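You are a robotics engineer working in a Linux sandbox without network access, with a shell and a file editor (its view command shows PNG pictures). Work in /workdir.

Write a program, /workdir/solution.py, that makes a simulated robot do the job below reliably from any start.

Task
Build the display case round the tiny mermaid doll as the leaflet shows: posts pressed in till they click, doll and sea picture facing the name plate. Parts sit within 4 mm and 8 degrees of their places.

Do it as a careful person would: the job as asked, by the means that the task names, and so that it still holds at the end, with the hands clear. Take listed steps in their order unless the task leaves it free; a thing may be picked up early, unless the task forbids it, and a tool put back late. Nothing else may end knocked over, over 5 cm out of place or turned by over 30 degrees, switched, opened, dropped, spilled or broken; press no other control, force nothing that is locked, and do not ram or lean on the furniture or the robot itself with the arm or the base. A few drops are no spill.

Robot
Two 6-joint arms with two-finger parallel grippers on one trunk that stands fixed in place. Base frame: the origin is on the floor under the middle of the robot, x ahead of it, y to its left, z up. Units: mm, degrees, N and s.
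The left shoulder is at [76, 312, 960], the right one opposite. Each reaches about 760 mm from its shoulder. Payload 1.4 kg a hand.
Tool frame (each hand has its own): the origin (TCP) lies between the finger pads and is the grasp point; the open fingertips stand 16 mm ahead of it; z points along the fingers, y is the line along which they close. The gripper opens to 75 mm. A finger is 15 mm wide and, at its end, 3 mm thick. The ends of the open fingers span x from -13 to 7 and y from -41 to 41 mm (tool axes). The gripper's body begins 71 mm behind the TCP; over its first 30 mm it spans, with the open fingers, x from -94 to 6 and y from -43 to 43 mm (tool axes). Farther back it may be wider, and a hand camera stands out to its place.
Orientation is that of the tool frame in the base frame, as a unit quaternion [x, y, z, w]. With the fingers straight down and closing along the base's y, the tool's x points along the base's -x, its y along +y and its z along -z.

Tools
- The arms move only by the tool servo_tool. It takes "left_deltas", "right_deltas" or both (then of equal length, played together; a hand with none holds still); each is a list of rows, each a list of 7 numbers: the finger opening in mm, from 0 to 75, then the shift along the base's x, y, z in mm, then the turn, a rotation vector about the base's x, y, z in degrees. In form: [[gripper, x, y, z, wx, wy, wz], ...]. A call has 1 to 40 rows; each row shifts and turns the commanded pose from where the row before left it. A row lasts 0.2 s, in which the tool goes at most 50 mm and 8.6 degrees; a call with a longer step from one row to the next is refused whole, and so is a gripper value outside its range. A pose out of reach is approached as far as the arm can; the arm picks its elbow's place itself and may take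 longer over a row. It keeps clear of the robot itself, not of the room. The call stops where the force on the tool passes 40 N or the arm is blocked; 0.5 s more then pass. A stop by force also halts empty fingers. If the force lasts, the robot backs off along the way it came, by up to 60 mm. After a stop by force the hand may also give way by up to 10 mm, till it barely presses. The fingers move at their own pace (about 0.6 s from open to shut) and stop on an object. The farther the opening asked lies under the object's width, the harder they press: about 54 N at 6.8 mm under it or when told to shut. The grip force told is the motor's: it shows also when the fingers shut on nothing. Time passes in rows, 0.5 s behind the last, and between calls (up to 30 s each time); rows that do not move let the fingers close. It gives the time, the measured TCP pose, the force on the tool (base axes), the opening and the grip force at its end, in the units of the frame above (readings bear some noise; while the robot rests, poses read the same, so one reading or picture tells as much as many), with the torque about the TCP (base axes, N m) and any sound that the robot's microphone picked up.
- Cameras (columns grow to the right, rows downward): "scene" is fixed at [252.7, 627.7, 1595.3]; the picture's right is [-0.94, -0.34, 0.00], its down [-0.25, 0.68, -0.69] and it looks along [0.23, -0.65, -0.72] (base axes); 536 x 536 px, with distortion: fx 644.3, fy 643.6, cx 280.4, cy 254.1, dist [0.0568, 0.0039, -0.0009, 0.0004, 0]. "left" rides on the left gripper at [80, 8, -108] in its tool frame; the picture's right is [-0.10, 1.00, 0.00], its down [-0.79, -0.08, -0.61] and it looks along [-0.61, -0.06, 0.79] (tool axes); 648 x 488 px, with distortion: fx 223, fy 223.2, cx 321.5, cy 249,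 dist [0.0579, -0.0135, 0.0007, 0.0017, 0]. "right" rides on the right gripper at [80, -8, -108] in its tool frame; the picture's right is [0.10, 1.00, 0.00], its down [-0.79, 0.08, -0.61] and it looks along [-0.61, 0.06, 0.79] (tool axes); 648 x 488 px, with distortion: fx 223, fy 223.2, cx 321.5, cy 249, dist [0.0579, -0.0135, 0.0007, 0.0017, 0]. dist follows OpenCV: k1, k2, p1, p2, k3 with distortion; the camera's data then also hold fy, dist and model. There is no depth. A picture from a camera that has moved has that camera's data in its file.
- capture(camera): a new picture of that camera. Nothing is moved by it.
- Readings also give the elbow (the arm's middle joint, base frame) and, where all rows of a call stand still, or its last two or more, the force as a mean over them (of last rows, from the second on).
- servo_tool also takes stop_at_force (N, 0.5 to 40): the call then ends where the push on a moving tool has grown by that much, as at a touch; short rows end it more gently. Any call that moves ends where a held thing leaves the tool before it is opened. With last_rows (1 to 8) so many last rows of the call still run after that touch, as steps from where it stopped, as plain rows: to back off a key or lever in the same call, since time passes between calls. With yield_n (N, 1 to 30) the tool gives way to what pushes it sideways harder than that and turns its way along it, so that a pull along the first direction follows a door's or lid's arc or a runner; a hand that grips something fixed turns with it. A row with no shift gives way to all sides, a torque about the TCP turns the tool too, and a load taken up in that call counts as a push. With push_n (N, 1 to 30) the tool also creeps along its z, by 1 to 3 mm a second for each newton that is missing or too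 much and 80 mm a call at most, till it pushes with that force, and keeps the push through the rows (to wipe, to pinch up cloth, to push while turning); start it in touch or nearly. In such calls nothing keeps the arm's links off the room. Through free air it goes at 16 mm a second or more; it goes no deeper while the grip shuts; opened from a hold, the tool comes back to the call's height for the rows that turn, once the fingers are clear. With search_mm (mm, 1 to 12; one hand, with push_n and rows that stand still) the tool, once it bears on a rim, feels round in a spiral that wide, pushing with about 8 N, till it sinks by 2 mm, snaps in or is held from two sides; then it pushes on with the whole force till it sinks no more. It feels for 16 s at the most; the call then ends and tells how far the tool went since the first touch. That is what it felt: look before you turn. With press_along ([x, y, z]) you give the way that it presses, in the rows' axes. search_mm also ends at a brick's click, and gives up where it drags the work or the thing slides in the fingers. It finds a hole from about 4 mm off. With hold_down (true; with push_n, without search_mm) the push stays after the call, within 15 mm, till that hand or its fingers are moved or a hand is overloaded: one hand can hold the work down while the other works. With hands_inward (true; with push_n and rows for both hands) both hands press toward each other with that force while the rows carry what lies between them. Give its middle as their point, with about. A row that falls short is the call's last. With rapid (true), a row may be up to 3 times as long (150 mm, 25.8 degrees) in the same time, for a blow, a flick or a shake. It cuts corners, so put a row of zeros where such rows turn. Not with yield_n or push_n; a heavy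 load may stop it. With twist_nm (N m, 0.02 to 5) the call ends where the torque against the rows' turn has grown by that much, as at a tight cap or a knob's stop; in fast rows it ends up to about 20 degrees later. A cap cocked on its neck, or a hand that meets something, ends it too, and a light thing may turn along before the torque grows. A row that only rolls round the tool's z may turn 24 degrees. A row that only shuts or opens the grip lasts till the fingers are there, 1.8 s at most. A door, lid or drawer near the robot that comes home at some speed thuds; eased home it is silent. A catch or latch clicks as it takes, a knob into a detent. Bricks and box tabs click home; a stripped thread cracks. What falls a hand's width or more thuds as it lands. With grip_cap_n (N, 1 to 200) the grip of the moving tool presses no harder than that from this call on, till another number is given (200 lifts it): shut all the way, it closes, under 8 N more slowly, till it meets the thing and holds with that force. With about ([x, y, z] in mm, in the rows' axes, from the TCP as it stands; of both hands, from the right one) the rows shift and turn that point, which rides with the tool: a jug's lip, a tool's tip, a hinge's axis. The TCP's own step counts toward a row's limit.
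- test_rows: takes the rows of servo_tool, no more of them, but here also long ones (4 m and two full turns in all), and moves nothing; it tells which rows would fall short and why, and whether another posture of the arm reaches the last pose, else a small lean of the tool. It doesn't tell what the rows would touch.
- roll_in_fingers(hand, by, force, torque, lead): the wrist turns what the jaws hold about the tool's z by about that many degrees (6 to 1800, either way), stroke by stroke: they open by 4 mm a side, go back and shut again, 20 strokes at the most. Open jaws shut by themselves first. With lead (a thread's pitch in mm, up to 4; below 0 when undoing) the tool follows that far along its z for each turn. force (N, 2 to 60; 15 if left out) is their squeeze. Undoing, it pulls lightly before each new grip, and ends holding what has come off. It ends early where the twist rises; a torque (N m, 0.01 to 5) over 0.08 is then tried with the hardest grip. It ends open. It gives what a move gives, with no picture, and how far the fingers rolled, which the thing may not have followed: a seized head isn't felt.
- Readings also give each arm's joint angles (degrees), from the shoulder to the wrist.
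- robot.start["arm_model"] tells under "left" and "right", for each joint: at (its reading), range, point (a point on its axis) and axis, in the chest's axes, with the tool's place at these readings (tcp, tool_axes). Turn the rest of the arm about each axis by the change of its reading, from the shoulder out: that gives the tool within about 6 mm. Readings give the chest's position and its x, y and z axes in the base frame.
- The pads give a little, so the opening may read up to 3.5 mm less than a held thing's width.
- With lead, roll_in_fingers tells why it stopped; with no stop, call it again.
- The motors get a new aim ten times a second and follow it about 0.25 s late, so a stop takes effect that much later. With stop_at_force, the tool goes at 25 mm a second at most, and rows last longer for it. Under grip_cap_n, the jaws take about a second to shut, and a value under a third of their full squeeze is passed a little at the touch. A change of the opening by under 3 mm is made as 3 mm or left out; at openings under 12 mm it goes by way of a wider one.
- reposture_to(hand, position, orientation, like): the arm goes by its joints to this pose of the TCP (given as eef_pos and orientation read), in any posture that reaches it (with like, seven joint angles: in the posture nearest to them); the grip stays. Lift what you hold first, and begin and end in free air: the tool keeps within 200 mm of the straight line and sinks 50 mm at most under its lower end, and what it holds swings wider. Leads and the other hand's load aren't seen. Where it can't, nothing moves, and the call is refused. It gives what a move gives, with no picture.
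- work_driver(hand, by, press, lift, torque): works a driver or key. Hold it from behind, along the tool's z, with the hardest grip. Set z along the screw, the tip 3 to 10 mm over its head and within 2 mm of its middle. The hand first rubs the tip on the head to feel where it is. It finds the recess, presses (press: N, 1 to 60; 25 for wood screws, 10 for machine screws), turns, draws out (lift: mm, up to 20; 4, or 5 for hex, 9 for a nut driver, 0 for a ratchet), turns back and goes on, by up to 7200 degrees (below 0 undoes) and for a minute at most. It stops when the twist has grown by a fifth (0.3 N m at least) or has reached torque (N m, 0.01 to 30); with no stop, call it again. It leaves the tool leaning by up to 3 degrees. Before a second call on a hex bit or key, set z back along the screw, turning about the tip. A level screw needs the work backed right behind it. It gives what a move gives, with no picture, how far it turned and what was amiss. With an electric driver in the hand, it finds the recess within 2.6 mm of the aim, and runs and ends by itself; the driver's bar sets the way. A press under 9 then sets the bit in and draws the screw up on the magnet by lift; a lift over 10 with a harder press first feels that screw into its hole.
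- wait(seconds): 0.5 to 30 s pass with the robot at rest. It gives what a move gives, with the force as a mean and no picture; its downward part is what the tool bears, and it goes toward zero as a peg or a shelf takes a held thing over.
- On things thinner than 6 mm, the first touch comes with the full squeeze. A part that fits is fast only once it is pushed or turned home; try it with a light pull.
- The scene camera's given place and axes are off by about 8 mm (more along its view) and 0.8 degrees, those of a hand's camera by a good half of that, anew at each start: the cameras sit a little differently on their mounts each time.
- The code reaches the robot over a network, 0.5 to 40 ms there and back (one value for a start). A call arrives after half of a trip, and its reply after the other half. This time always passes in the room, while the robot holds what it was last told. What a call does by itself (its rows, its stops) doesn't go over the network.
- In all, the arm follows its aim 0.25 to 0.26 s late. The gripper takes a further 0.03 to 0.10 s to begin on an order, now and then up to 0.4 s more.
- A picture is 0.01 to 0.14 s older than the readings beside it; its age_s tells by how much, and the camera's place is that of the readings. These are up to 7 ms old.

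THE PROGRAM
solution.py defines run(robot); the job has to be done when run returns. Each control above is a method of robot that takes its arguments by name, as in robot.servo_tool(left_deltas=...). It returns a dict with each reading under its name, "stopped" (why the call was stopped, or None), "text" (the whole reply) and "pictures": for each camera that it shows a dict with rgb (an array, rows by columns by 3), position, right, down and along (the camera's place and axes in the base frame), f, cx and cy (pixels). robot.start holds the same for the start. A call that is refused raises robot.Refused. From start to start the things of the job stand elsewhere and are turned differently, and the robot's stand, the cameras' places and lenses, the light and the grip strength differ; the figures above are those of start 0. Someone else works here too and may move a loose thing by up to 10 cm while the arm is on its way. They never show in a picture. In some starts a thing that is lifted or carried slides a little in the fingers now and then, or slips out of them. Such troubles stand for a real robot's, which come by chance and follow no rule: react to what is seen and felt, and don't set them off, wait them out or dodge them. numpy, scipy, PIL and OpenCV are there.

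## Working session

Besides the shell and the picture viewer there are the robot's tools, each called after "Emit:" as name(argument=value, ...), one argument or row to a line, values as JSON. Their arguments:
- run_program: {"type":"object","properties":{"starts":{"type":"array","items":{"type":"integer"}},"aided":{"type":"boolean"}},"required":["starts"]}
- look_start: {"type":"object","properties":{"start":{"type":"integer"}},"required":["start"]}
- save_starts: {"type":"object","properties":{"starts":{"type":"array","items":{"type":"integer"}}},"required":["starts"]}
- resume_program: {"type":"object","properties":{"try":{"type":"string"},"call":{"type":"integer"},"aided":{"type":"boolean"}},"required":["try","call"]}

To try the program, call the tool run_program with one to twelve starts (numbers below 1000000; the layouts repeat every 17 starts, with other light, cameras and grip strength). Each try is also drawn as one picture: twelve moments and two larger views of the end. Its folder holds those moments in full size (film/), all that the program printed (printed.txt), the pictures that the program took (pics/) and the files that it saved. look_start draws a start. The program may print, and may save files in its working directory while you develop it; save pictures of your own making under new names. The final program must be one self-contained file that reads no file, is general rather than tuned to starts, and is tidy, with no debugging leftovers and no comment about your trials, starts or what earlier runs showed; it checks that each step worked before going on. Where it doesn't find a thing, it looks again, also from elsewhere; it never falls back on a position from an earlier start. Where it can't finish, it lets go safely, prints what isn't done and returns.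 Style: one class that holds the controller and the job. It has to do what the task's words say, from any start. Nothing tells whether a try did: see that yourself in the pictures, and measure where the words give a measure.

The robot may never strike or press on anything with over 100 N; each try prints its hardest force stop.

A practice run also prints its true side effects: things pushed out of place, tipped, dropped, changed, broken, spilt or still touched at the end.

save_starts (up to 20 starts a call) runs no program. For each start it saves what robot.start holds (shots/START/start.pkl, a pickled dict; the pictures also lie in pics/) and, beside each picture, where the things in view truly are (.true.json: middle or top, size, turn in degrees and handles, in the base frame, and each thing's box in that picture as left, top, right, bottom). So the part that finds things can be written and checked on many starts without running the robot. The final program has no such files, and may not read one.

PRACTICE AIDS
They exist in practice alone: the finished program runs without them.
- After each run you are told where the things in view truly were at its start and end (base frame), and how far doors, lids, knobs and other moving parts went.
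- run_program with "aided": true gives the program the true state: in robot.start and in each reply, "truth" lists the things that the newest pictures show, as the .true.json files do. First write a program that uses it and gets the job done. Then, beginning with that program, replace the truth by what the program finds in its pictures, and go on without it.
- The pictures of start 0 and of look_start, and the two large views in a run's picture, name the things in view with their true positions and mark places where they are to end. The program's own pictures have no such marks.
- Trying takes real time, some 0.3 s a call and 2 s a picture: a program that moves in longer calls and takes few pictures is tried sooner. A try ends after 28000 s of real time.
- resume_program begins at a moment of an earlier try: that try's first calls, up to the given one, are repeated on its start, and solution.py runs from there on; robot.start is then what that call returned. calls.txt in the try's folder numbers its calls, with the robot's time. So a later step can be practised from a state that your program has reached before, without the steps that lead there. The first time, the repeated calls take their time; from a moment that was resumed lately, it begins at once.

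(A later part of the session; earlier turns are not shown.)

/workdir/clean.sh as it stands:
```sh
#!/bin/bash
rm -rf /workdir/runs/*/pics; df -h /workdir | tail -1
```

Emit:
run_program(
  starts=[28,40,35,43,44,45],
  aided=true,
)

```text
start 28: the program ran to its end; ended at 704 s after 604 calls; force stops 0; side effects: none; picture: runs/028_start28/film.png
truly, at the start (base frame, mm): case plinth middle [398.0, 117.0, 741.0], turned -99.0 degrees; sea backdrop middle [583.0, 244.0, 791.0], turned -94.0 degrees; clear pane middle [538.0, 246.0, 791.0], turned -94.0 degrees; clear pane middle [494.0, 249.0, 791.0], turned -94.0 degrees; clear pane middle [449.0, 252.0, 791.0], turned -94.0 degrees; tiny mermaid doll middle [324.0, 0.0, 778.0], turned -65.0 degrees; case lid middle [576.0, -6.0, 749.0], turned -99.0 degrees; grooved post middle [409.0, -1.0, 800.0], turned -106.0 degrees; grooved post middle [463.0, -16.0, 800.0], turned -106.0 degrees; grooved post middle [397.0, -43.0, 800.0], turned -106.0 degrees; grooved post middle [451.0, -58.0, 800.0], turned -106.0 degrees; slotted block middle [516.0, 248.0, 740.0], turned -94.0 degrees; post block middle [430.0, -29.0, 739.0], turned -106.0 degrees; closed laptop middle [514.0, 499.0, 738.0], turned -9.0 degrees; pencil case middle [690.0, -758.0, 892.0], turned -124.0 degrees
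truly, at the end (base frame, mm): case plinth middle [399.0, 117.0, 741.0], turned -99.0 degrees; sea backdrop middle [448.0, 110.0, 808.0], turned -99.0 degrees; clear pane middle [391.0, 68.0, 808.0], turned -9.0 degrees; clear pane middle [349.0, 126.0, 808.0], turned -99.0 degrees; tiny mermaid doll middle [399.0, 117.0, 794.0], turned -100.0 degrees; case lid middle [399.0, 116.0, 880.0], turned -99.0 degrees; grooved post middle [440.0, 60.0, 804.0], turned -100.0 degrees; grooved post middle [341.0, 75.0, 804.0], turned -99.0 degrees; grooved post middle [357.0, 174.0, 804.0], turned -99.0 degrees; photo printer middle [544.0, 593.0, 783.0], turned -9.0 degrees; closed laptop middle [514.0, 499.0, 738.0], turned -9.0 degrees
The display case is built.
VERDICT PASS

start 40: the program ran to its end; ended at 841 s after 759 calls; force stops 0; side effects: none; picture: runs/028_start40/film.png
truly, at the start (base frame, mm): case plinth middle [434.0, 152.0, 741.0], turned -99.0 degrees; sea backdrop middle [559.0, 307.0, 791.0], turned -86.0 degrees; clear pane middle [514.0, 303.0, 791.0], turned -86.0 degrees; clear pane middle [469.0, 300.0, 791.0], turned -86.0 degrees; clear pane middle [424.0, 297.0, 791.0], turned -86.0 degrees; tiny mermaid doll middle [363.0, 37.0, 778.0], turned -63.0 degrees; case lid middle [612.0, 29.0, 749.0], turned -99.0 degrees; grooved post middle [438.0, 38.0, 800.0], turned -99.0 degrees; grooved post middle [493.0, 29.0, 800.0], turned -99.0 degrees; grooved post middle [431.0, -5.0, 800.0], turned -99.0 degrees; grooved post middle [486.0, -14.0, 800.0], turned -99.0 degrees; slotted block middle [491.0, 302.0, 740.0], turned -86.0 degrees; post block middle [462.0, 12.0, 739.0], turned -99.0 degrees
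truly, at the end (base frame, mm): case plinth middle [434.0, 152.0, 741.0], turned -98.0 degrees; sea backdrop middle [483.0, 145.0, 808.0], turned -98.0 degrees; clear pane middle [442.0, 201.0, 808.0], turned -9.0 degrees; tiny mermaid doll middle [434.0, 153.0, 794.0], turned -97.0 degrees; case lid middle [435.0, 152.0, 880.0], turned -98.0 degrees; grooved post middle [392.0, 209.0, 804.0], turned -8.0 degrees; grooved post middle [491.0, 195.0, 804.0], turned -8.0 degrees; closed laptop middle [550.0, 534.0, 738.0], turned -9.0 degrees; photo printer middle [579.0, 628.0, 783.0], turned -9.0 degrees; slotted block middle [489.0, 303.0, 740.0], turned -85.0 degrees
The display case is built.
VERDICT PASS

start 35: the program ran to its end; ended at 763 s after 679 calls; force stops 0; side effects: none; picture: runs/028_start35/film.png
truly, at the start (base frame, mm): case plinth middle [434.0, 82.0, 741.0], turned -99.0 degrees; sea backdrop middle [563.0, 211.0, 791.0], turned -110.0 degrees; clear pane middle [521.0, 227.0, 791.0], turned -110.0 degrees; clear pane middle [479.0, 243.0, 791.0], turned -110.0 degrees; clear pane middle [437.0, 258.0, 791.0], turned -110.0 degrees; tiny mermaid doll middle [359.0, -36.0, 778.0], turned -67.0 degrees; case lid middle [612.0, -35.0, 749.0], turned -97.0 degrees; grooved post middle [438.0, -32.0, 800.0], turned -99.0 degrees; grooved post middle [493.0, -41.0, 800.0], turned -99.0 degrees; grooved post middle [431.0, -76.0, 800.0], turned -99.0 degrees; grooved post middle [486.0, -85.0, 800.0], turned -99.0 degrees; post block middle [462.0, -59.0, 739.0], turned -99.0 degrees; photo printer middle [579.0, 558.0, 783.0], turned -9.0 degrees; closed laptop middle [550.0, 464.0, 738.0], turned -9.0 degrees
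truly, at the end (base frame, mm): case plinth middle [434.0, 82.0, 741.0], turned -99.0 degrees; clear pane middle [441.0, 131.0, 808.0], turned -9.0 degrees; tiny mermaid doll middle [434.0, 82.0, 794.0], turned -100.0 degrees; case lid middle [434.0, 82.0, 880.0], turned -99.0 degrees; grooved post middle [491.0, 123.0, 804.0], turned -9.0 degrees; grooved post middle [392.0, 139.0, 804.0], turned -100.0 degrees; photo printer middle [579.0, 558.0, 783.0], turned -9.0 degrees; closed laptop middle [550.0, 464.0, 738.0], turned -9.0 degrees
The display case is built.
VERDICT PASS

start 43: the program ran to its end; ended at 523 s after 481 calls; force stops 0; side effects: none; picture: runs/028_start43/film.png
truly, at the start (base frame, mm): case plinth middle [399.0, 264.0, 741.0], turned -54.0 degrees; sea backdrop middle [371.0, 457.0, 791.0], turned -45.0 degrees; clear pane middle [339.0, 425.0, 791.0], turned -45.0 degrees; clear pane middle [308.0, 393.0, 791.0], turned -45.0 degrees; clear pane middle [276.0, 362.0, 791.0], turned -45.0 degrees; tiny mermaid doll middle [463.0, 90.0, 778.0], turned 54.0 degrees; case lid middle [612.0, 303.0, 749.0], turned -54.0 degrees; grooved post middle [489.0, 194.0, 800.0], turned -72.0 degrees; grooved post middle [542.0, 211.0, 800.0], turned -72.0 degrees; grooved post middle [502.0, 152.0, 800.0], turned -72.0 degrees; grooved post middle [555.0, 169.0, 800.0], turned -72.0 degrees; photo printer middle [165.0, 704.0, 783.0], turned 36.0 degrees; closed laptop middle [211.0, 616.0, 738.0], turned 36.0 degrees; slotted block middle [324.0, 409.0, 740.0], turned -45.0 degrees
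truly, at the end (base frame, mm): case plinth middle [399.0, 264.0, 741.0], turned -54.0 degrees; sea backdrop middle [440.0, 293.0, 808.0], turned -54.0 degrees; clear pane middle [370.0, 304.0, 808.0], turned 36.0 degrees; clear pane middle [429.0, 223.0, 808.0], turned 36.0 degrees; tiny mermaid doll middle [398.0, 265.0, 794.0], turned -54.0 degrees; case lid middle [400.0, 264.0, 880.0], turned -54.0 degrees; grooved post middle [469.0, 253.0, 804.0], turned -54.0 degrees; grooved post middle [388.0, 194.0, 804.0], turned -143.0 degrees; grooved post middle [410.0, 334.0, 804.0], turned 36.0 degrees; slotted block middle [324.0, 409.0, 740.0], turned -45.0 degrees; closed laptop middle [211.0, 616.0, 738.0], turned 36.0 degrees; photo printer middle [165.0, 704.0, 783.0], turned 36.0 degrees
The display case is built.
VERDICT PASS

start 44: the program ran to its end; ended at 996 s after 1059 calls; force stops 2, the hardest at 40 N; side effects: none; picture: runs/028_start44/film.png
truly, at the start (base frame, mm): case plinth middle [434.0, 11.0, 741.0], turned -99.0 degrees; sea backdrop middle [568.0, 171.0, 791.0], turned -96.0 degrees; clear pane middle [524.0, 176.0, 791.0], turned -96.0 degrees; clear pane middle [479.0, 181.0, 791.0], turned -96.0 degrees; clear pane middle [434.0, 186.0, 791.0], turned -96.0 degrees; tiny mermaid doll middle [353.0, -137.0, 778.0], turned -57.0 degrees; case lid middle [618.0, -99.0, 749.0], turned -98.0 degrees; grooved post middle [438.0, -103.0, 800.0], turned -99.0 degrees; grooved post middle [493.0, -112.0, 800.0], turned -99.0 degrees; grooved post middle [431.0, -147.0, 800.0], turned -99.0 degrees; grooved post middle [486.0, -156.0, 800.0], turned -99.0 degrees; post block middle [462.0, -129.0, 739.0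], turned -99.0 degrees; photo printer middle [579.0, 487.0, 783.0], turned -9.0 degrees; closed laptop middle [550.0, 393.0, 738.0], turned -9.0 degrees; slotted block middle [501.0, 178.0, 740.0], turned -96.0 degrees
truly, at the end (base frame, mm): case plinth middle [434.0, 11.0, 741.0], turned -99.0 degrees; sea backdrop middle [484.0, 3.0, 808.0], turned -99.0 degrees; clear pane middle [442.0, 60.0, 808.0], turned -9.0 degrees; clear pane middle [385.0, 19.0, 808.0], turned -99.0 degrees; tiny mermaid doll middle [434.0, 10.0, 794.0], turned -100.0 degrees; case lid middle [435.0, 10.0, 880.0], turned -99.0 degrees; grooved post middle [491.0, 53.0, 804.0], turned -9.0 degrees; grooved post middle [392.0, 68.0, 804.0], turned -99.0 degrees; grooved post middle [377.0, -31.0, 804.0], turned -9.0 degrees; photo printer middle [579.0, 487.0, 783.0], turned -9.0 degrees; closed laptop middle [550.0, 393.0, 738.0], turned -9.0 degrees
The display case is built.
VERDICT PASS

start 45: the program ran to its end; ended at 749 s after 694 calls; force stops 0; side effects: none; picture: runs/028_start45/film.png
truly, at the start (base frame, mm): case plinth middle [398.0, 117.0, 741.0], turned -99.0 degrees; sea backdrop middle [583.0, 243.0, 791.0], turned -94.0 degrees; clear pane middle [539.0, 246.0, 791.0], turned -94.0 degrees; clear pane middle [494.0, 249.0, 791.0], turned -94.0 degrees; clear pane middle [449.0, 252.0, 791.0], turned -94.0 degrees; tiny mermaid doll middle [324.0, 0.0, 778.0], turned -65.0 degrees; case lid middle [576.0, -7.0, 749.0], turned -99.0 degrees; grooved post middle [409.0, -1.0, 800.0], turned -106.0 degrees; grooved post middle [463.0, -16.0, 800.0], turned -106.0 degrees; grooved post middle [397.0, -43.0, 800.0], turned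 -106.0 degrees; grooved post middle [451.0, -58.0, 800.0], turned -106.0 degrees; photo printer middle [544.0, 593.0, 783.0], turned -9.0 degrees; closed laptop middle [514.0, 499.0, 738.0], turned -9.0 degrees
truly, at the end (base frame, mm): case plinth middle [399.0, 117.0, 741.0], turned -99.0 degrees; sea backdrop middle [448.0, 109.0, 808.0], turned -99.0 degrees; clear pane middle [391.0, 67.0, 808.0], turned -9.0 degrees; clear pane middle [406.0, 166.0, 808.0], turned -9.0 degrees; clear pane middle [350.0, 124.0, 808.0], turned -99.0 degrees; tiny mermaid doll middle [398.0, 116.0, 794.0], turned -98.0 degrees; case lid middle [398.0, 116.0, 880.0], turned -99.0 degrees; grooved post middle [341.0, 75.0, 804.0], turned -98.0 degrees; grooved post middle [357.0, 174.0, 804.0], turned -98.0 degrees; photo printer middle [544.0, 593.0, 783.0], turned -9.0 degrees; closed laptop middle [514.0, 499.0, 738.0], turned -9.0 degrees
The display case is built.
VERDICT PASS
```

```bash
cd /workdir; ./clean.sh; python3 sm.py 028 | grep -v ': PSV$' | cut -c1-400
```

```text
/dev/vda        252G  9.9G   72G  13% /
## runs/028_start28
??? [left hand out of reach, approached as far as the arm can: row 17] ????c?o?c??c??c?
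sea backdrop 198.2: -----PLLLLLLRLPLLLLSV
doll 282.8: PLSV
left front post 334.7: PSLV
right front post 390.4: PSoLV
left pane 445.6: oLpLpPSV
right pane 507.1: ?ooLLPL?LSLV
front pane 563.1: LoLPLLLLRPLSV
lid 647.9: P?SV
   END 703.5 10
   
   VERDICT PASS
   
## runs/028_start35
??? [left hand out of reach, approached as far as the arm can: row 18] ?????c??c??c??c?
left back post 87.9: ?P?oooosoooooosoLLSV
right back post 186.0: PLSLV
sea backdrop 237.4: ---------LPLLLLLLLLR?LLLPSV
doll 347.8: LLPLLSV
left front post 399.3: PLSV
left pane 499.8: LPoLLLSV
right pane 543.2: PLLLSV
front pane 597.4: LPLLLRPsSV
lid 699.0: LLP?LSV
   END 763.0 10
   
   VERDICT PASS
   
## runs/028_start40
????????c??c??c??coL?o
left back post 81.9: oo?oooooPooLoooooosoooooosoLsLSLV
right back post 227.4: ?LPLLLSV
sea backdrop 276.9: LPLLLLLRLLLLPLLLLSLcV
doll 381.6: PLLLsSLV
left front post 445.7: LPLSV
right front post 505.0: LPL?LSV
left pane 555.8: PoLL?LSV
right pane 608.4: ?LP?SV
front pane 678.8: LPLRLPL?LSV
lid 762.6: LPL?SV
   END 840.4 10
   
   VERDICT PASS
   
## runs/028_start43
???????c??c??c??c?
right back post 118.1: PSLV
sea backdrop 157.2: LLPLSV
left front post 252.6: PLSV
right front post 290.1: PLLSV
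lid 467.9: LP?SV
   END 523.0 10
   
   VERDICT PASS
   
## runs/028_start44
??????c??c??c??c?
left back post 66.2: LoLooPooSV
right back post 117.7: LPSV
sea backdrop 169.4: LLLLPoLLoLs [stopped in row 4 (left hand): the force on the tool passed its li]  [stopped in row 3 (left hand): the force on the tool passed its li] LLLLLsLsosLLLSLLPoLLLSLV
doll 441.1: PLLsSLV
left front post 525.3: LPsLLSLV
right front post 618.3: PLsLsSV
left pane 761.0: LPSV
right pane 826.7: LPSV
lid 919.4: LP?LSV
   END 996.0 10
   
   VERDICT PASS
   
## runs/028_start45
???????c?o?c??c??c?
left back post 76.9: PSLV
right back post 131.6: PLSLV
sea backdrop 173.9: -----PLLLRPLLLLSLV
doll 275.4: LLPLSLV
left front post 328.7: PLLLSV
right front post 375.6: LPLLSV
left pane 439.4: LLPLSV
right pane 489.4: LLLPLssLLLLSV
front pane 593.2: LPLLLRPSV
lid 676.6: LP?SV
   END 749.1 10
   
   VERDICT PASS
   
```

```bash
cd /workdir && awk '/===== sea backdrop/,/===== doll/' runs/028_start44/log.txt | grep -v '^route\|^viewpoint' | cut -c1-260 | head -120
```

```text
===== sea backdrop 169.4
choose((backdrop),plinth,[ 0. 50. 22.]y0) -> [backdrop left az-0 ln40 x0 z98 rooms [ 9. 14.] clear 14 worth -10.4] cpu0 
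choose((backdrop),plinth,[ 0. 50. 22.]y0) -> [backdrop left az-0 ln40 x0 z98 rooms [16. 14.] clear 14 worth -8.5] cpu0 
choose((backdrop),plinth,[ 0. 50. 22.]y0) -> [backdrop left az-0 ln40 x0 z98 rooms [19. 14.] clear 14 worth -8.0] cpu0 
choose((backdrop),plinth,[ 0. 50. 22.]y0) -> [backdrop left az-0 ln40 x0 z98 rooms [21. 14.] clear 14 worth -7.9] cpu0 
arrange_rack((backdrop),[ 0. 50. 22.]y0) -> True cpu0 
choose((backdrop),plinth,[ 0. 50. 22.]y0) -> [backdrop left az-0 ln40 x0 z98 rooms [ 9. 14.] clear 14 worth -10.4] cpu0 
   #120 t=174.3 r n=18 p=[335.7 -18.  972. ] lag=[-2.8  2.8  1.6  2.1 -0.3  0.6] F=[3.5 5.3 2.7] w=75.0
   #121 t=178.7 l n=19 p=[567.8 183.7 873.7] lag=[-7.1  3.1 -6.1 -0.6  2.5 -0.2] F=[-13.2   0.3  -2. ] w=19.6
  track l43 plinth:92 doll:75 lid:92 rack:72 block:100 post0:82 post2:66 post3:57 pane0:71 pane1:63 pane2:72 backdrop:91 LOOSE:pane 0[0 0 0 1 0 0] LOOSE:pane 1[0 0 0 1 0 0] LOOSE:pane 2[0 0 0 0 0 0] 
  track r44 plinth:98 lid:100 rack:92 block:98 post0:92 post1:95 post2:86 post3:78 pane0:71 pane1:71 pane2:63 backdrop:95 LOOSE:pane 1[ 0  0  0 -1  0  0] 
find_moved(rack,(pic43,pic44)) -> True cpu0 
   #124 t=180.1 l n=2 p=[567.1 185.7 869.2] lag=[-18.6   3.9 -13.5  -0.4   5.3  -0. ] F=[-0.3 -1.   1.3] w=19.6
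   #125 t=181.0 l n=2 p=[553.5 186.6 857.7] lag=[-6.   2.1 15.3 -0.8  1.   0.5] F=[12.8 -1.5 -0.2] w=19.6
   #126 t=182.0 l n=2 p=[563.3 186.2 867.9] lag=[ 5.6  5.  13.7  0.2 -2.5  0. ] F=[11.4 -1.   0.3] w=19.6
   #127 t=183.7 l n=6 p=[563.5 186.  830.6] lag=[-0.7  2.6 -5.6  0.2 -0.1 -0.4] F=[ 4.3 -0.6  1.8] w=19.6
  track l45 plinth:77 doll:72 lid:100 rack:76 post0:79 post1:52 post3:44 pane0:49 pane1:35 pane2:61 backdrop:75 LOOSE:backdrop[0 0 0 3 0 0] 
   #129 t=184.9 l n=2 p=[552.5 186.  821.6] lag=[ 4.8  3.9 15.7  0.4 -2.3 -0.5] F=[ 7.3 -1.3 -1.7] w=19.6
   #130 t=185.8 l n=2 p=[559.6 185.5 836.2] lag=[ 4.1  5.   8.6  0.5 -2.  -0.4] F=[12.7 -0.4 -0.4] w=19.6
   #131 t=186.7 l n=2 p=[559.4 186.8 831.1] lag=[ 4.7  5.6 11.1  0.5 -2.2 -0.2] F=[13.2 -0.3 -0.6] w=19.6
   #132 t=187.6 l n=2 p=[558.7 187.  830.7] lag=[ 5.6  5.2 12.6  0.4 -2.4 -0.3] F=[13.8 -0.1 -0.9] w=19.6
   #133 t=188.6 l n=2 p=[558.9 187.  831.1] lag=[ 3.6  5.2 11.5  0.5 -1.5  0.7] F=[13.7 -0.6 -0.3] w=19.6
   #134 t=189.5 l n=1 p=[559.  187.1 831.4] lag=[ 3.9  5.1 11.6  0.4 -1.5  0.4] F=[ 4.3 -1.5  0.5] w=2.1
  track l46 plinth:80 doll:62 lid:85 rack:73 post0:37 pane0:43 pane1:40 pane2:54 backdrop:78 
  track r47 plinth:97 lid:100 rack:93 block:95 post0:91 post1:98 post2:83 post3:76 pane0:85 pane1:68 pane2:52 backdrop:83 LOOSE:pane 0[ 0  0  0 -1  0  0] 
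pick() -> True cpu1 astray [-180.7   58.1  -17.3    0.8   -0.     2.7]
   #137 t=192.2 l n=9 p=[559.4 186.6 880.2] lag=[-0.8  0.3 -5.1  0.1  0.9 -0.1] F=[-13.    0.   -1.9] w=2.1
  track l48 plinth:92 doll:82 lid:98 rack:80 post0:80 post2:63 pane0:63 pane1:55 pane2:68 backdrop:94 LOOSE:pane 0[0 0 0 1 0 0]  OFF backdrop[1. 3. 3.]y0t2
  track r49 plinth:98 lid:100 rack:91 block:99 post0:92 post1:97 post2:82 post3:78 pane0:76 pane1:71 pane2:73 backdrop:76 
lift() -> True cpu0 astray [-179.    58.4   29.1    1.1   -0.8    2.3]
   #140 t=195.7 l n=12 p=[479.4  13.6 970.5] lag=[-2.2  2.2 15.6 -0.2 -1.3  0.3] F=[ 2.3 -0.2 -0.8] w=2.1
  track l50 plinth:99 doll:83 lid:100 block:71 post1:65 post2:96 backdrop:89 
  track r51 plinth:99 lid:100 rack:94 block:96 post0:95 post1:94 post2:82 post3:78 pane0:84 pane1:82 pane2:86 backdrop:86 
find_moved(plinth,(pic50,pic51)) -> True cpu0 
   #143 t=197.1 l n=3 p=[478.6  15.3 969. ] lag=[ 2.5  0.  12.9 -0.1 -2.7 -0.3] F=[ 7.4 -2.4  1.2] w=2.1
   #144 t=198.0 l n=2 p=[483.7  13.9 978.4] lag=[ 1.3  0.3 10.  -0.1 -2.3 -0.3] F=[ 9.6 -4.2  3.5] w=2.1
   #145 t=199.0 l n=2 p=[482.9  14.4 976. ] lag=[ -3.9   1.6 -13.5   1.7   1.6  -0.4] F=[1.3 0.  2.4] w=2.1
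   #146 t=199.9 l n=2 p=[480.2  15.7 970.3] lag=[-5.6 -1.9 -9.1  0.2  2.  -0.3] F=[3.3 0.3 2.2] w=2.1
   #147 t=200.8 l n=2 p=[485.6  12.3 984.7] lag=[-4.4 -3.1  0.4 -0.5  0.7 -0.4] F=[-7.5  3.4 -4.4] w=2.1
   #148 t=201.8 l n=2 p=[478.3  15.  972.4] lag=[-3.3 -3.4 -6.7 -0.   1.4 -0.3] F=[-11.1   5.7  -5.2] w=2.1
   #149 t=202.7 l n=2 p=[479.7  14.2 974. ] lag=[ 4.5 -3.2 -5.2 -0.8 -0.2 -0.5] F=[-12.8   5.6  -3.9] w=2.1
  track l52 plinth:95 doll:81 lid:99 block:76 post1:65 post2:88 backdrop:93 
  track r53 plinth:99 lid:100 rack:93 block:96 post0:94 post1:95 post2:77 post3:81 pane0:79 pane1:74 pane2:85 backdrop:91 LOOSE:pane 0[ 0  0  0 -1  0  0] 
   #152 t=203.9 l n=2 p=[482.5  14.4 971.6] lag=[  0.7  -1.9 -11.5  -0.3   0.9  -0.5] F=[ 0.6 -0.9  2. ] w=2.1
   #153 t=204.8 l n=2 p=[479.9  14.2 966.9] lag=[-4.3 -1.5 -9.5  0.1  1.6 -0.9] F=[-9.   4.  -3.1] w=2.1
   #154 t=205.7 l n=2 p=[480.7  14.7 968.3] lag=[ 1.1 -1.9  9.4 -1.6 -1.3 -0.6] F=[ 3.3 -2.2  1. ] w=2.1
   #155 t=206.8 l n=2 p=[481.   14.2 967.2] lag=[ 1.1 -1.7 10.8 -1.5 -1.3 -0.5] F=[ 4.6 -2.3  0.9] w=2.1
   #156 t=207.7 l n=2 p=[481.5  13.9 968. ] lag=[-0.2 -0.8 11.9 -1.5 -0.8  0.2] F=[ 6.1 -2.9  1.5] w=2.1
   #157 t=208.8 l n=2 p=[480.2  14.5 967.7] lag=[-2.2  0.6 11.9 -1.1 -0.1  0.1] F=[ 1.2 -1.6 -1.7] w=2.1
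  track l54 plinth:95 doll:81 lid:99 block:72 post1:72 post2:92 backdrop:80  OFF backdrop[0. 2. 5.]y0t5
  track r55 plinth:86 lid:100 rack:82 block:74 post0:92 post1:93 post2:78 post3:79 pane0:73 pane1:67 pane2:79 backdrop:96 LOOSE:backdrop[ 7  0 -3  0 -4  0] 
   #160 t=210.0 l n=2 p=[479.5  16.1 971. ] lag=[-3.7  1.5 13.3  0.4 -0.8  0.2] F=[ 4.5 -0.7 -1.5] w=2.1
   #161 t=210.9 l n=2 p=[478.3  17.1 969.8] lag=[-3.6  1.6 15.4  0.3 -1.   0.4] F=[-0.3  0.  -3.3] w=2.1
   #162 t=211.8 l n=2 p=[476.8  18.5 975.1] lag=[-1.9  0.1 11.4 -0.3 -1.1  0.2] F=[-3.5  2.5 -4.4] w=2.1
   #163 t=212.8 l n=2 p=[478.6  16.8 977.5] lag=[ 3.  -4.3 -6.5  0.2 -0.1  0.1] F=[-6.   3.2 -2.4] w=2.1
   #164 t=213.7 l n=2 p=[480.1  15.  972. ] lag=[ 1.6 -4.  -4.7  0.3  0.1  0.1] F=[-10.9   6.   -4. ] w=2.1
   #165 t=214.6 l n=2 p=[481.4  14.4 972.4] lag=[-3.1 -1.1 -6.8  0.8  1.2  0.2] F=[-3.4  1.7 -0.6] w=2.1
  track l56 plinth:96 doll:82 lid:99 block:72 post1:64 post2:95 backdrop:90 
  track r57 plinth:100 lid:99 rack:93 block:95 post0:96 post1:94 post2:85 post3:73 pane0:83 pane1:85 pane2:86 backdrop:87 
   #168 t=215.7 l n=2 p=[478.9  11.9 972.6] lag=[-2.4  0.9 -7.4  1.1  0.8 -0.4] F=[ 0.7 -0.4  2.2] w=2.1
   #169 t=216.7 l n=2 p=[478.9  13.1 971.5] lag=[ 0.9  3.8 -3.8  0.9  0.4  0. ] F=[-8.1  3.2 -3.4] w=2.1
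   #170 t=217.6 l n=2 p=[478.1  13.5 971.3] lag=[ 1.   4.6 -3.3  1.1  0.3  0.1] F=[-7.6  3.  -3.3] w=2.1
   #171 t=218.5 l n=2 p=[476.8  14.6 973. ] lag=[ 2.8  4.3 -3.9  0.8  0.1  0.2] F=[-11.4   4.8  -4.6] w=2.1
   #172 t=219.4 l n=2 p=[480.7  12.8 975.5] lag=[ 7.4  2.3 -6.4  0.3 -0.7  0.4] F=[-6.3  3.5 -2.5] w=2.1
   #173 t=220.6 l n=2 p=[479.6  15.  970.8] lag=[-0.7  2.5 -5.8  0.2  1.5  0.4] F=[-0.7  0.8  0.8] w=2.1
  track l58 plinth:98 doll:76 lid:99 block:82 post1:62 post2:93 post3:72 backdrop:94 
  track r59 plinth:97 lid:100 rack:92 block:83 post0:97 post1:91 post2:81 post3:78 pane0:79 pane1:79 pane2:87 backdrop:95 
   #176 t=221.7 l n=2 p=[479.2  14.3 972.1] lag=[-2.4 -2.  -5.3 -0.   0.8 -0.7] F=[ 3.3 -0.4  2.9] w=2.1
   #177 t=222.6 l n=2 p=[481.8  12.9 970.3] lag=[-1.5 -2.9 -7.7 -0.1  0.5 -0.9] F=[-10.9   6.7  -3.7] w=2.1
   #178 t=223.5 l n=2 p=[480.2  13.2 964.6] lag=[-5.9  0.1 -8.6  0.6  1.6 -0.7] F=[-11.8   5.8  -4.8] w=2.1
   #179 t=224.5 l n=2 p=[480.5  13.3 966. ] lag=[-0.8  0.2 13.9 -0.4 -1.7 -0.4] F=[ 9.5 -4.   2.4] w=2.1
   #180 t=225.4 l n=2 p=[486.2  10.2 987. ] lag=[-5.8  3.3 -3.8  1.1  1.  -0.2] F=[-8.   4.2 -5.2] w=2.1
align() -> True cpu1 astray [  5.   12.8 132.3   3.6  -1.5   0.1]
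   #181 t=227.9 l n=10 p=[484.2  11.  969.8] lag=[ -1.7   1.  -12.9   1.2   0.9  -0.2] F=[ 8.3 -3.4  8.3] w=2.1
  track l60 plinth:99 doll:80 lid:99 block:78 post1:91 post2:96 backdrop:94 
  track r61 plinth:99 lid:100 rack:91 block:78 post0:96 post1:92 post2:81 post3:77 pane0:71 pane1:72 pane2:77 backdrop:92 
sink() -> False cpu0 astray [  2.9   7.2 115.    2.1  -0.9  -0. ]
   #184 t=229.4 l n=4 p=[485.3  10.1 982.6] lag=[-0.7  0.4 -7.1  1.   0.8 -0.3] F=[-10.7   5.6  -3.8] w=2.1
  track l62 plinth:99 doll:73 lid:99 block:77 post1:96 post2:96 backdrop:96 
  track r63 plinth:98 lid:100 rack:93 block:92 post0:92 post1:95 post2:77 post3:76 pane0:75 pane1:72 pane2:87 backdrop:82 
find_moved(plinth,(pic62,pic63)) -> True cpu0 
   #187 t=231.4 l n=4 p=[509.5  -2.3 936.8] lag=[0. 0. 0. 0. 0. 0.] F=[-23.7  12.4 -12.4] w=2.1
TEXT stopped in row 4 (left hand): the force on the tool passed its limit at 40 N (the readings are from after the stop); the commanded pose is now the measured one stopped in row 4 (left hand): the force on the tool passed its limit at 40 N (the readings are 
   #188 t=232.6 l n=3 p=[504.7   0.  943. ] lag=[0. 0. 0. 0. 0. 0.] F=[ 6.8 -3.2  2. ] w=2.1
TEXT stopped in row 3 (left hand): the force on the tool passed its limit at 40 N (the readings are from after the stop); the commanded pose is now the measured one stopped in row 3 (left hand): the force on the tool passed its limit at 40 N (the readings are 
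   #189 t=233.5 l n=2 p=[489.9   7.6 984.1] lag=[-11.6   1.9  -9.4   1.4   3.6   0.1] F=[ 8.6 -4.1  2.6] w=2.1
   #190 t=234.4 l n=2 p=[484.3  10.6 973.4] lag=[-16.3   4.9  -7.2   1.9   4.4   0.2] F=[ 8.1 -3.5  3. ] w=2.1
   #191 t=235.6 l n=2 p=[479.1  12.3 981.8] lag=[-14.7   8.1  -4.2   2.5   3.4  -0.2] F=[-6.   2.5 -6.2] w=2.0
   #192 t=236.8 l n=2 p=[479.   12.4 980.9] lag=[-15.6  13.7 -16.4   3.5   5.2   0.4] F=[ 4.7 -2.9  3.5] w=2.0
   #193 t=237.7 l n=2 p=[477.6  13.8 976.9] lag=[-13.5  13.  -18.1   3.5   5.3   0.3] F=[-9.6  4.4 -5.2] w=2.0
  track l64 plinth:98 doll:78 lid:98 block:76 post1:63 post2:82 post3:71 backdrop:80 
  track r65 plinth:100 lid:100 rack:92 block:92 post0:97 post1:93 post2:79 post3:74 pane0:77 pane1:87 pane2:89 backdrop:91 LOOSE:backdrop[ 3  0 -3  0 -2  0] 
   #196 t=238.9 l n=2 p=[484.1  11.5 984. ] lag=[-21.4  11.7 -24.2   4.7   6.9   0.4] F=[-6.1  3.4 -3.6] w=2.0
   #197 t=239.8 l n=2 p=[481.7  11.8 979.8] lag=[-24.8  14.4 -25.4   5.1   7.8   0.6] F=[ 0.6  0.4 -0.3] w=2.0
   #198 t=240.7 l n=2 p=[479.4  11.1 975.6] lag=[-25.9  15.9 -23.9   5.5   8.    0.4] F=[-12.6   6.   -6.5] w=2.0
   #199 t=241.7 l n=2 p=[482.8  10.2 981. ] lag=[-27.3  16.8 -24.7   5.6   8.5   0.3] F=[-12.3   6.6  -5.8] w=2.0
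   #200 t=242.6 l n=2 p=[482.9   9.8 974.1] lag=[-32.7  20.1 -22.1   6.2   9.2   0.4] F=[ 3.4 -2.9  1.1] w=2.0
   #201 t=243.5 l n=2 p=[487.1   7.5 986.3] lag=[-40.4  25.  -16.3   6.8  10.1   0.4] F=[-5.8  1.2 -6.1] w=2.0
  track l66 plinth:89 doll:77 lid:98 block:65 post1:94 post2:96 backdrop:88 LOOSE:plinth[ 0 -2  0  0  0  0] 
  track r67 plinth:96 lid:100 rack:93 block:93 post0:97 post1:92 post2:78 post3:76 pane0:81 pane1:86 pane2:90 backdrop:91 
   #204 t=244.8 l n=2 p=[476.3  13.7 970.2] lag=[-31.6  19.5 -15.9   5.9   8.3  -0.1] F=[-4.4  1.4 -4.1] w=2.0
   #205 t=245.8 l n=2 p=[482.9   8.4 989.2] lag=[-35.5  22.2 -10.1   5.7   8.3  -0.1] F=[ 4.8 -3.6 -1.3] w=2.0
   #206 t=246.7 l n=2 p=[479.2  10.  979.5] lag=[-33.7  21.1 -19.5   5.4  10.1   0.6] F=[ 0.2 -1.8 -1.1] w=2.0
   #207 t=247.6 l n=2 p=[477.   11.2 974.4] lag=[-31.5  20.4 -15.9   5.1   9.6   0.9] F=[-9.1  3.6 -7.3] w=2.0
   #208 t=248.6 l n=2 p=[482.    9.2 981.9] lag=[-34.3  23.  -20.9   5.6  10.6   0.8] F=[-3.4  0.4 -2.8] w=2.0
   #209 t=249.5 l n=2 p=[482.3   9.  981.7] lag=[-35.1  23.6 -24.2   5.9  11.1   0.8] F=[-13.5   5.6  -7.9] w=2.0
  track l68 plinth:88 doll:80 lid:99 block:74 post1:73 post2:57 backdrop:94 
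  track r69 plinth:99 lid:100 rack:93 block:93 post0:96 post1:96 post2:79 post3:75 pane0:84 pane1:88 pane2:92 backdrop:90 
   #212 t=250.6 l n=2 p=[479.6  10.7 974.9] lag=[-33.9  22.4 -19.5   5.6  10.2   0.9] F=[ 3.8 -3.3  1.2] w=2.0
   #213 t=251.5 l n=2 p=[479.6  10.9 975.7] lag=[-32.4  24.4  -4.1   5.1   8.    1.1] F=[ 7.6 -5.3 -0.6] w=2.0
   #214 t=252.5 l n=2 p=[484.7   8.  989.1] lag=[-36.8  27.6 -18.    6.6   9.7   0.2] F=[ 2.4 -2.6 -2.2] w=2.0
   #215 t=253.4 l n=2 p=[476.   13.  970.2] lag=[-29.9  23.6 -16.9   6.    8.6   0.5] F=[ 3.7 -2.7 -0.8] w=2.0
   #216 t=254.5 l n=2 p=[483.7   9.9 989.5] lag=[-33.   24.5 -10.7   5.7   8.7   0.7] F=[-5.7  1.9 -7. ] w=2.0
   #217 t=255.4 l n=2 p=[486.6   7.9 995.7] lag=[-41.2  21.1 -31.8   6.7  12.3   0.1] F=[-2.3 -0.6 -2.5] w=2.0
  track l70 plinth:95 doll:78 lid:99 block:71 post1:95 post2:86 backdrop:89 
  track r71 plinth:100 lid:100 rack:94 block:96 post0:98 post1:96 post2:80 post3:77 pane0:86 pane1:79 pane2:89 backdrop:88 
align() -> False cpu1 astray [  5.2  19.4 137.2   5.8  -2.1   0.4]
   #220 t=256.9 l n=4 p=[494.2   5.2 990.8] lag=[-5.7  3.8 -8.2  1.6  1.8  0.2] F=[-5.1  3.6 -3.6] w=2.0
place(g,20) -> False cpu3 astray [  8.2  27.7 132.7   6.7  -2.3   0.5]
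   #221 t=259.3 l n=9 p=[557.7 181.9 889.2] lag=[ -4.6  -0.  -23.5   0.3   3.1  -0.2] F=[ 2.2 -0.1  2.8] w=2.0
```

```bash
cd /workdir && grep '^J' runs/028_start44/joints.txt > /tmp/j.txt; grep '^   #' runs/028_start44/log.txt | cut -c1-100 > /tmp/l.txt; paste /tmp/l.txt /tmp/j.txt | awk '{n=substr($1,2)+0; if(n>=120 && n<=200) print}' | sed 's/F=.*J l/ /' | cut -c1-150
```

```text
   #120 t=174.3 r n=18 p=[335.7 -18.  972. ] lag=[-2.8  2.8  1.6  2.1 -0.3  0.6] F=[3.5 5.3 2.7] w=7	J r 15.8 9.8 104.1 41.3 57.6 -52.3 54.4 -0.9 119.
   #121 t=178.7 l n=19 p=[567.8 183.7 873.7] lag=[-7.1  3.1 -6.1 -0.6  2.5 -0.2]   6.7 63.4 33.6 76.5 49.9 -86.3 54.4 -0.9 119.3 19.1 121.8 29.9
   #124 t=180.1 l n=2 p=[567.1 185.7 869.2] lag=[-18.6   3.9 -13.5  -0.4   5.3  -0. ]   6.4 64.3 33.0 77.1 49.7 -86.5 54.5 -0.9 119.3 19.1 121.8 29.9
   #125 t=181.0 l n=2 p=[553.5 186.6 857.7] lag=[-6.   2.1 15.3 -0.8  1.   0.5]   6.4 64.3 35.7 78.1 49.6 -86.1 54.5 -0.9 119.3 19.1 121.8 29.9
   #126 t=182.0 l n=2 p=[563.3 186.2 867.9] lag=[ 5.6  5.  13.7  0.2 -2.5  0. ]   6.4 63.7 34.3 77.1 49.7 -86.2 54.5 -0.9 119.3 19.0 121.8 29.9
   #127 t=183.7 l n=6 p=[563.5 186.  830.6] lag=[-0.7  2.6 -5.6  0.2 -0.1 -0.4]   6.5 64.1 42.2 69.4 49.6 -86.3 54.5 -0.9 119.3 19.0 121.8 29.9
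   #129 t=184.9 l n=2 p=[552.5 186.  821.6] lag=[ 4.8  3.9 15.7  0.4 -2.3 -0.5]   6.4 64.1 44.5 69.8 49.7 -87.6 54.5 -0.9 119.4 19.0 121.7 30.0
   #130 t=185.8 l n=2 p=[559.6 185.5 836.2] lag=[ 4.1  5.   8.6  0.5 -2.  -0.4]   6.4 61.8 45.3 68.5 49.7 -88.2 54.5 -1.0 119.4 19.0 121.7 30.0
   #131 t=186.7 l n=2 p=[559.4 186.8 831.1] lag=[ 4.7  5.6 11.1  0.5 -2.2 -0.2]   6.3 61.9 46.4 67.5 49.7 -88.4 54.5 -1.0 119.4 19.0 121.7 30.0
   #132 t=187.6 l n=2 p=[558.7 187.  830.7] lag=[ 5.6  5.2 12.6  0.4 -2.4 -0.3]   6.3 61.2 47.7 66.6 49.7 -88.3 54.5 -1.0 119.4 19.0 121.7 30.0
   #133 t=188.6 l n=2 p=[558.9 187.  831.1] lag=[ 3.6  5.2 11.5  0.5 -1.5  0.7]   6.3 61.0 48.0 66.3 49.7 -88.1 54.5 -1.0 119.4 19.0 121.7 30.0
   #134 t=189.5 l n=1 p=[559.  187.1 831.4] lag=[ 3.9  5.1 11.6  0.4 -1.5  0.4]   6.3 60.8 48.3 66.0 49.7 -87.8 54.5 -1.0 119.4 19.0 121.7 30.0
   #137 t=192.2 l n=9 p=[559.4 186.6 880.2] lag=[-0.8  0.3 -5.1  0.1  0.9 -0.1]   6.5 61.0 37.0 76.7 49.7 -87.2 54.6 -1.0 119.5 19.0 121.7 30.0
   #140 t=195.7 l n=12 p=[479.4  13.6 970.5] lag=[-2.2  2.2 15.6 -0.2 -1.3  0.3]   28.8 49.5 37.8 73.8 52.9 -62.1 54.6 -1.0 119.5 19.0 121.7 30.0
   #143 t=197.1 l n=3 p=[478.6  15.3 969. ] lag=[ 2.5  0.  12.9 -0.1 -2.7 -0.3]   28.8 49.1 38.7 73.7 53.1 -62.3 54.6 -1.0 119.5 19.0 121.7 30.0
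   #144 t=198.0 l n=2 p=[483.7  13.9 978.4] lag=[ 1.3  0.3 10.  -0.1 -2.3 -0.3]   28.8 48.9 37.1 73.5 53.5 -62.6 54.6 -1.0 119.5 19.0 121.7 30.0
   #145 t=199.0 l n=2 p=[482.9  14.4 976. ] lag=[ -3.9   1.6 -13.5   1.7   1.6  -0.4]   28.9 48.9 37.5 73.5 53.9 -62.7 54.6 -1.0 119.5 19.0 121.7 30.0
   #146 t=199.9 l n=2 p=[480.2  15.7 970.3] lag=[-5.6 -1.9 -9.1  0.2  2.  -0.3]   28.9 49.7 37.3 74.4 53.9 -62.5 54.6 -1.1 119.6 19.0 121.7 30.0
   #147 t=200.8 l n=2 p=[485.6  12.3 984.7] lag=[-4.4 -3.1  0.4 -0.5  0.7 -0.4]   28.9 49.0 35.6 73.8 53.7 -62.4 54.6 -1.1 119.6 19.0 121.7 30.0
   #148 t=201.8 l n=2 p=[478.3  15.  972.4] lag=[-3.3 -3.4 -6.7 -0.   1.4 -0.3]   29.0 49.4 37.4 74.6 53.7 -62.4 54.6 -1.1 119.6 19.0 121.7 30.0
   #149 t=202.7 l n=2 p=[479.7  14.2 974. ] lag=[ 4.5 -3.2 -5.2 -0.8 -0.2 -0.5]   28.7 49.4 37.1 74.4 53.7 -62.5 54.6 -1.1 119.6 19.0 121.7 30.0
   #152 t=203.9 l n=2 p=[482.5  14.4 971.6] lag=[  0.7  -1.9 -11.5  -0.3   0.9  -0.5]   28.6 50.0 36.6 74.2 53.6 -62.5 54.6 -1.1 119.6 19.0 121.7 30.0
   #153 t=204.8 l n=2 p=[479.9  14.2 966.9] lag=[-4.3 -1.5 -9.5  0.1  1.6 -0.9]   29.0 50.1 37.4 74.2 53.6 -62.5 54.6 -1.1 119.6 19.0 121.7 30.0
   #154 t=205.7 l n=2 p=[480.7  14.7 968.3] lag=[ 1.1 -1.9  9.4 -1.6 -1.3 -0.6]   28.6 50.2 36.9 74.5 53.6 -62.8 54.6 -1.1 119.6 18.9 121.7 30.0
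   #155 t=206.8 l n=2 p=[481.   14.2 967.2] lag=[ 1.1 -1.7 10.8 -1.5 -1.3 -0.5]   28.6 49.7 38.0 73.6 53.5 -62.8 54.6 -1.1 119.6 18.9 121.7 30.0
   #156 t=207.7 l n=2 p=[481.5  13.9 968. ] lag=[-0.2 -0.8 11.9 -1.5 -0.8  0.2]   28.6 49.8 37.8 73.6 53.5 -62.7 54.6 -1.1 119.6 18.9 121.7 30.0
   #157 t=208.8 l n=2 p=[480.2  14.5 967.7] lag=[-2.2  0.6 11.9 -1.1 -0.1  0.1]   28.6 49.0 39.2 72.9 53.5 -62.4 54.6 -1.1 119.6 18.9 121.7 30.0
   #160 t=210.0 l n=2 p=[479.5  16.1 971. ] lag=[-3.7  1.5 13.3  0.4 -0.8  0.2]   29.3 48.5 38.9 73.4 55.2 -62.2 54.6 -1.1 119.7 18.9 121.7 30.0
   #161 t=210.9 l n=2 p=[478.3  17.1 969.8] lag=[-3.6  1.6 15.4  0.3 -1.   0.4]   29.7 48.5 38.8 73.8 56.6 -62.1 54.6 -1.1 119.7 18.9 121.7 30.0
   #162 t=211.8 l n=2 p=[476.8  18.5 975.1] lag=[-1.9  0.1 11.4 -0.3 -1.1  0.2]   30.0 48.3 37.7 74.9 57.8 -61.4 54.6 -1.1 119.7 18.9 121.7 30.0
   #163 t=212.8 l n=2 p=[478.6  16.8 977.5] lag=[ 3.  -4.3 -6.5  0.2 -0.1  0.1]   30.1 48.4 37.2 74.6 57.9 -61.3 54.6 -1.1 119.7 18.9 121.7 30.0
   #164 t=213.7 l n=2 p=[480.1  15.  972. ] lag=[ 1.6 -4.  -4.7  0.3  0.1  0.1]   30.2 49.1 37.2 74.1 57.9 -61.3 54.6 -1.1 119.7 18.9 121.7 30.0
   #165 t=214.6 l n=2 p=[481.4  14.4 972.4] lag=[-3.1 -1.1 -6.8  0.8  1.2  0.2]   30.2 49.5 36.4 74.3 57.9 -61.3 54.7 -1.1 119.7 18.9 121.7 30.0
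   #168 t=215.7 l n=2 p=[478.9  11.9 972.6] lag=[-2.4  0.9 -7.4  1.1  0.8 -0.4]   30.6 49.6 36.2 74.6 57.9 -61.3 54.7 -1.1 119.7 18.9 121.7 30.0
   #169 t=216.7 l n=2 p=[478.9  13.1 971.5] lag=[ 0.9  3.8 -3.8  0.9  0.4  0. ]   30.2 49.4 36.6 74.5 58.0 -61.4 54.7 -1.2 119.7 18.9 121.7 30.0
   #170 t=217.6 l n=2 p=[478.1  13.5 971.3] lag=[ 1.   4.6 -3.3  1.1  0.3  0.1]   30.2 49.4 36.6 74.7 58.0 -61.4 54.7 -1.2 119.7 18.9 121.7 30.0
   #171 t=218.5 l n=2 p=[476.8  14.6 973. ] lag=[ 2.8  4.3 -3.9  0.8  0.1  0.2]   30.2 49.2 36.5 75.2 58.1 -61.5 54.7 -1.2 119.7 18.9 121.7 30.0
   #172 t=219.4 l n=2 p=[480.7  12.8 975.5] lag=[ 7.4  2.3 -6.4  0.3 -0.7  0.4]   30.2 50.0 34.7 75.4 58.2 -61.7 54.7 -1.2 119.7 18.9 121.7 30.0
   #173 t=220.6 l n=2 p=[479.6  15.  970.8] lag=[-0.7  2.5 -5.8  0.2  1.5  0.4]   30.0 50.1 35.5 75.4 58.1 -61.4 54.7 -1.2 119.7 18.9 121.7 30.0
   #176 t=221.7 l n=2 p=[479.2  14.3 972.1] lag=[-2.4 -2.  -5.3 -0.   0.8 -0.7]   30.4 50.5 34.4 76.1 58.1 -61.4 54.7 -1.2 119.7 18.9 121.7 30.0
   #177 t=222.6 l n=2 p=[481.8  12.9 970.3] lag=[-1.5 -2.9 -7.7 -0.1  0.5 -0.9]   30.4 51.4 33.2 76.2 58.1 -61.5 54.7 -1.2 119.7 18.9 121.7 30.0
   #178 t=223.5 l n=2 p=[480.2  13.2 964.6] lag=[-5.9  0.1 -8.6  0.6  1.6 -0.7]   30.4 52.0 33.3 76.6 57.9 -61.9 54.7 -1.2 119.8 18.9 121.7 30.0
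   #179 t=224.5 l n=2 p=[480.5  13.3 966. ] lag=[-0.8  0.2 13.9 -0.4 -1.7 -0.4]   30.4 52.2 32.6 77.0 58.0 -61.9 54.7 -1.2 119.8 18.9 121.7 30.0
   #180 t=225.4 l n=2 p=[486.2  10.2 987. ] lag=[-5.8  3.3 -3.8  1.1  1.  -0.2]   30.4 51.0 30.3 76.7 58.0 -61.9 54.7 -1.2 119.8 18.9 121.7 30.0
   #181 t=227.9 l n=10 p=[484.2  11.  969.8] lag=[ -1.7   1.  -12.9   1.2   0.9  -0.2]   30.4 49.6 36.8 73.1 57.9 -62.0 54.7 -1.2 119.8 18.9 121.7 30.
   #184 t=229.4 l n=4 p=[485.3  10.1 982.6] lag=[-0.7  0.4 -7.1  1.   0.8 -0.3]   30.5 51.2 31.0 76.5 58.1 -61.9 54.7 -1.2 119.8 18.9 121.6 30.0
   #187 t=231.4 l n=4 p=[509.5  -2.3 936.8] lag=[0. 0. 0. 0. 0. 0.]   30.3 59.0 27.1 72.3 58.2 -62.0 54.7 -1.2 119.8 18.9 121.7 30.0
   #188 t=232.6 l n=3 p=[504.7   0.  943. ] lag=[0. 0. 0. 0. 0. 0.]   30.4 58.5 26.3 74.1 58.2 -61.6 54.6 -1.2 119.8 18.9 121.7 30.0
   #189 t=233.5 l n=2 p=[489.9   7.6 984.1] lag=[-11.6   1.9  -9.4   1.4   3.6   0.1]   30.5 52.4 28.4 76.7 58.1 -61.4 54.6 -1.2 119.8 18.9 121.7 30.0
   #190 t=234.4 l n=2 p=[484.3  10.6 973.4] lag=[-16.3   4.9  -7.2   1.9   4.4   0.2]   30.5 52.7 30.1 77.3 58.1 -61.3 54.6 -1.2 119.8 18.9 121.7 30.0
   #191 t=235.6 l n=2 p=[479.1  12.3 981.8] lag=[-14.7   8.1  -4.2   2.5   3.4  -0.2]   30.6 50.7 31.7 77.5 58.1 -61.6 54.6 -1.2 119.8 18.9 121.7 30.0
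   #192 t=236.8 l n=2 p=[479.   12.4 980.9] lag=[-15.6  13.7 -16.4   3.5   5.2   0.4]   30.4 51.4 30.7 78.2 58.1 -61.7 54.6 -1.2 119.8 18.9 121.7 30.0
   #193 t=237.7 l n=2 p=[477.6  13.8 976.9] lag=[-13.5  13.  -18.1   3.5   5.3   0.3]   30.3 50.9 32.3 77.7 58.3 -61.7 54.6 -1.2 119.8 18.9 121.7 30.0
   #196 t=238.9 l n=2 p=[484.1  11.5 984. ] lag=[-21.4  11.7 -24.2   4.7   6.9   0.4]   30.7 51.3 30.2 77.4 59.0 -61.6 54.6 -1.2 119.8 18.9 121.7 30.0
   #197 t=239.8 l n=2 p=[481.7  11.8 979.8] lag=[-24.8  14.4 -25.4   5.1   7.8   0.6]   31.1 51.6 30.3 77.8 60.0 -61.3 54.6 -1.2 119.8 18.9 121.7 30.0
   #198 t=240.7 l n=2 p=[479.4  11.1 975.6] lag=[-25.9  15.9 -23.9   5.5   8.    0.4]   31.3 51.6 31.2 77.5 60.1 -60.6 54.6 -1.2 119.8 18.9 121.7 30.0
   #199 t=241.7 l n=2 p=[482.8  10.2 981. ] lag=[-27.3  16.8 -24.7   5.6   8.5   0.3]   31.3 51.4 30.3 77.2 60.4 -60.6 54.6 -1.2 119.8 18.9 121.7 30.0
   #200 t=242.6 l n=2 p=[482.9   9.8 974.1] lag=[-32.7  20.1 -22.1   6.2   9.2   0.4]   31.3 52.7 29.5 77.7 60.3 -60.6 54.6 -1.2 119.8 18.9 121.7 30.0
```

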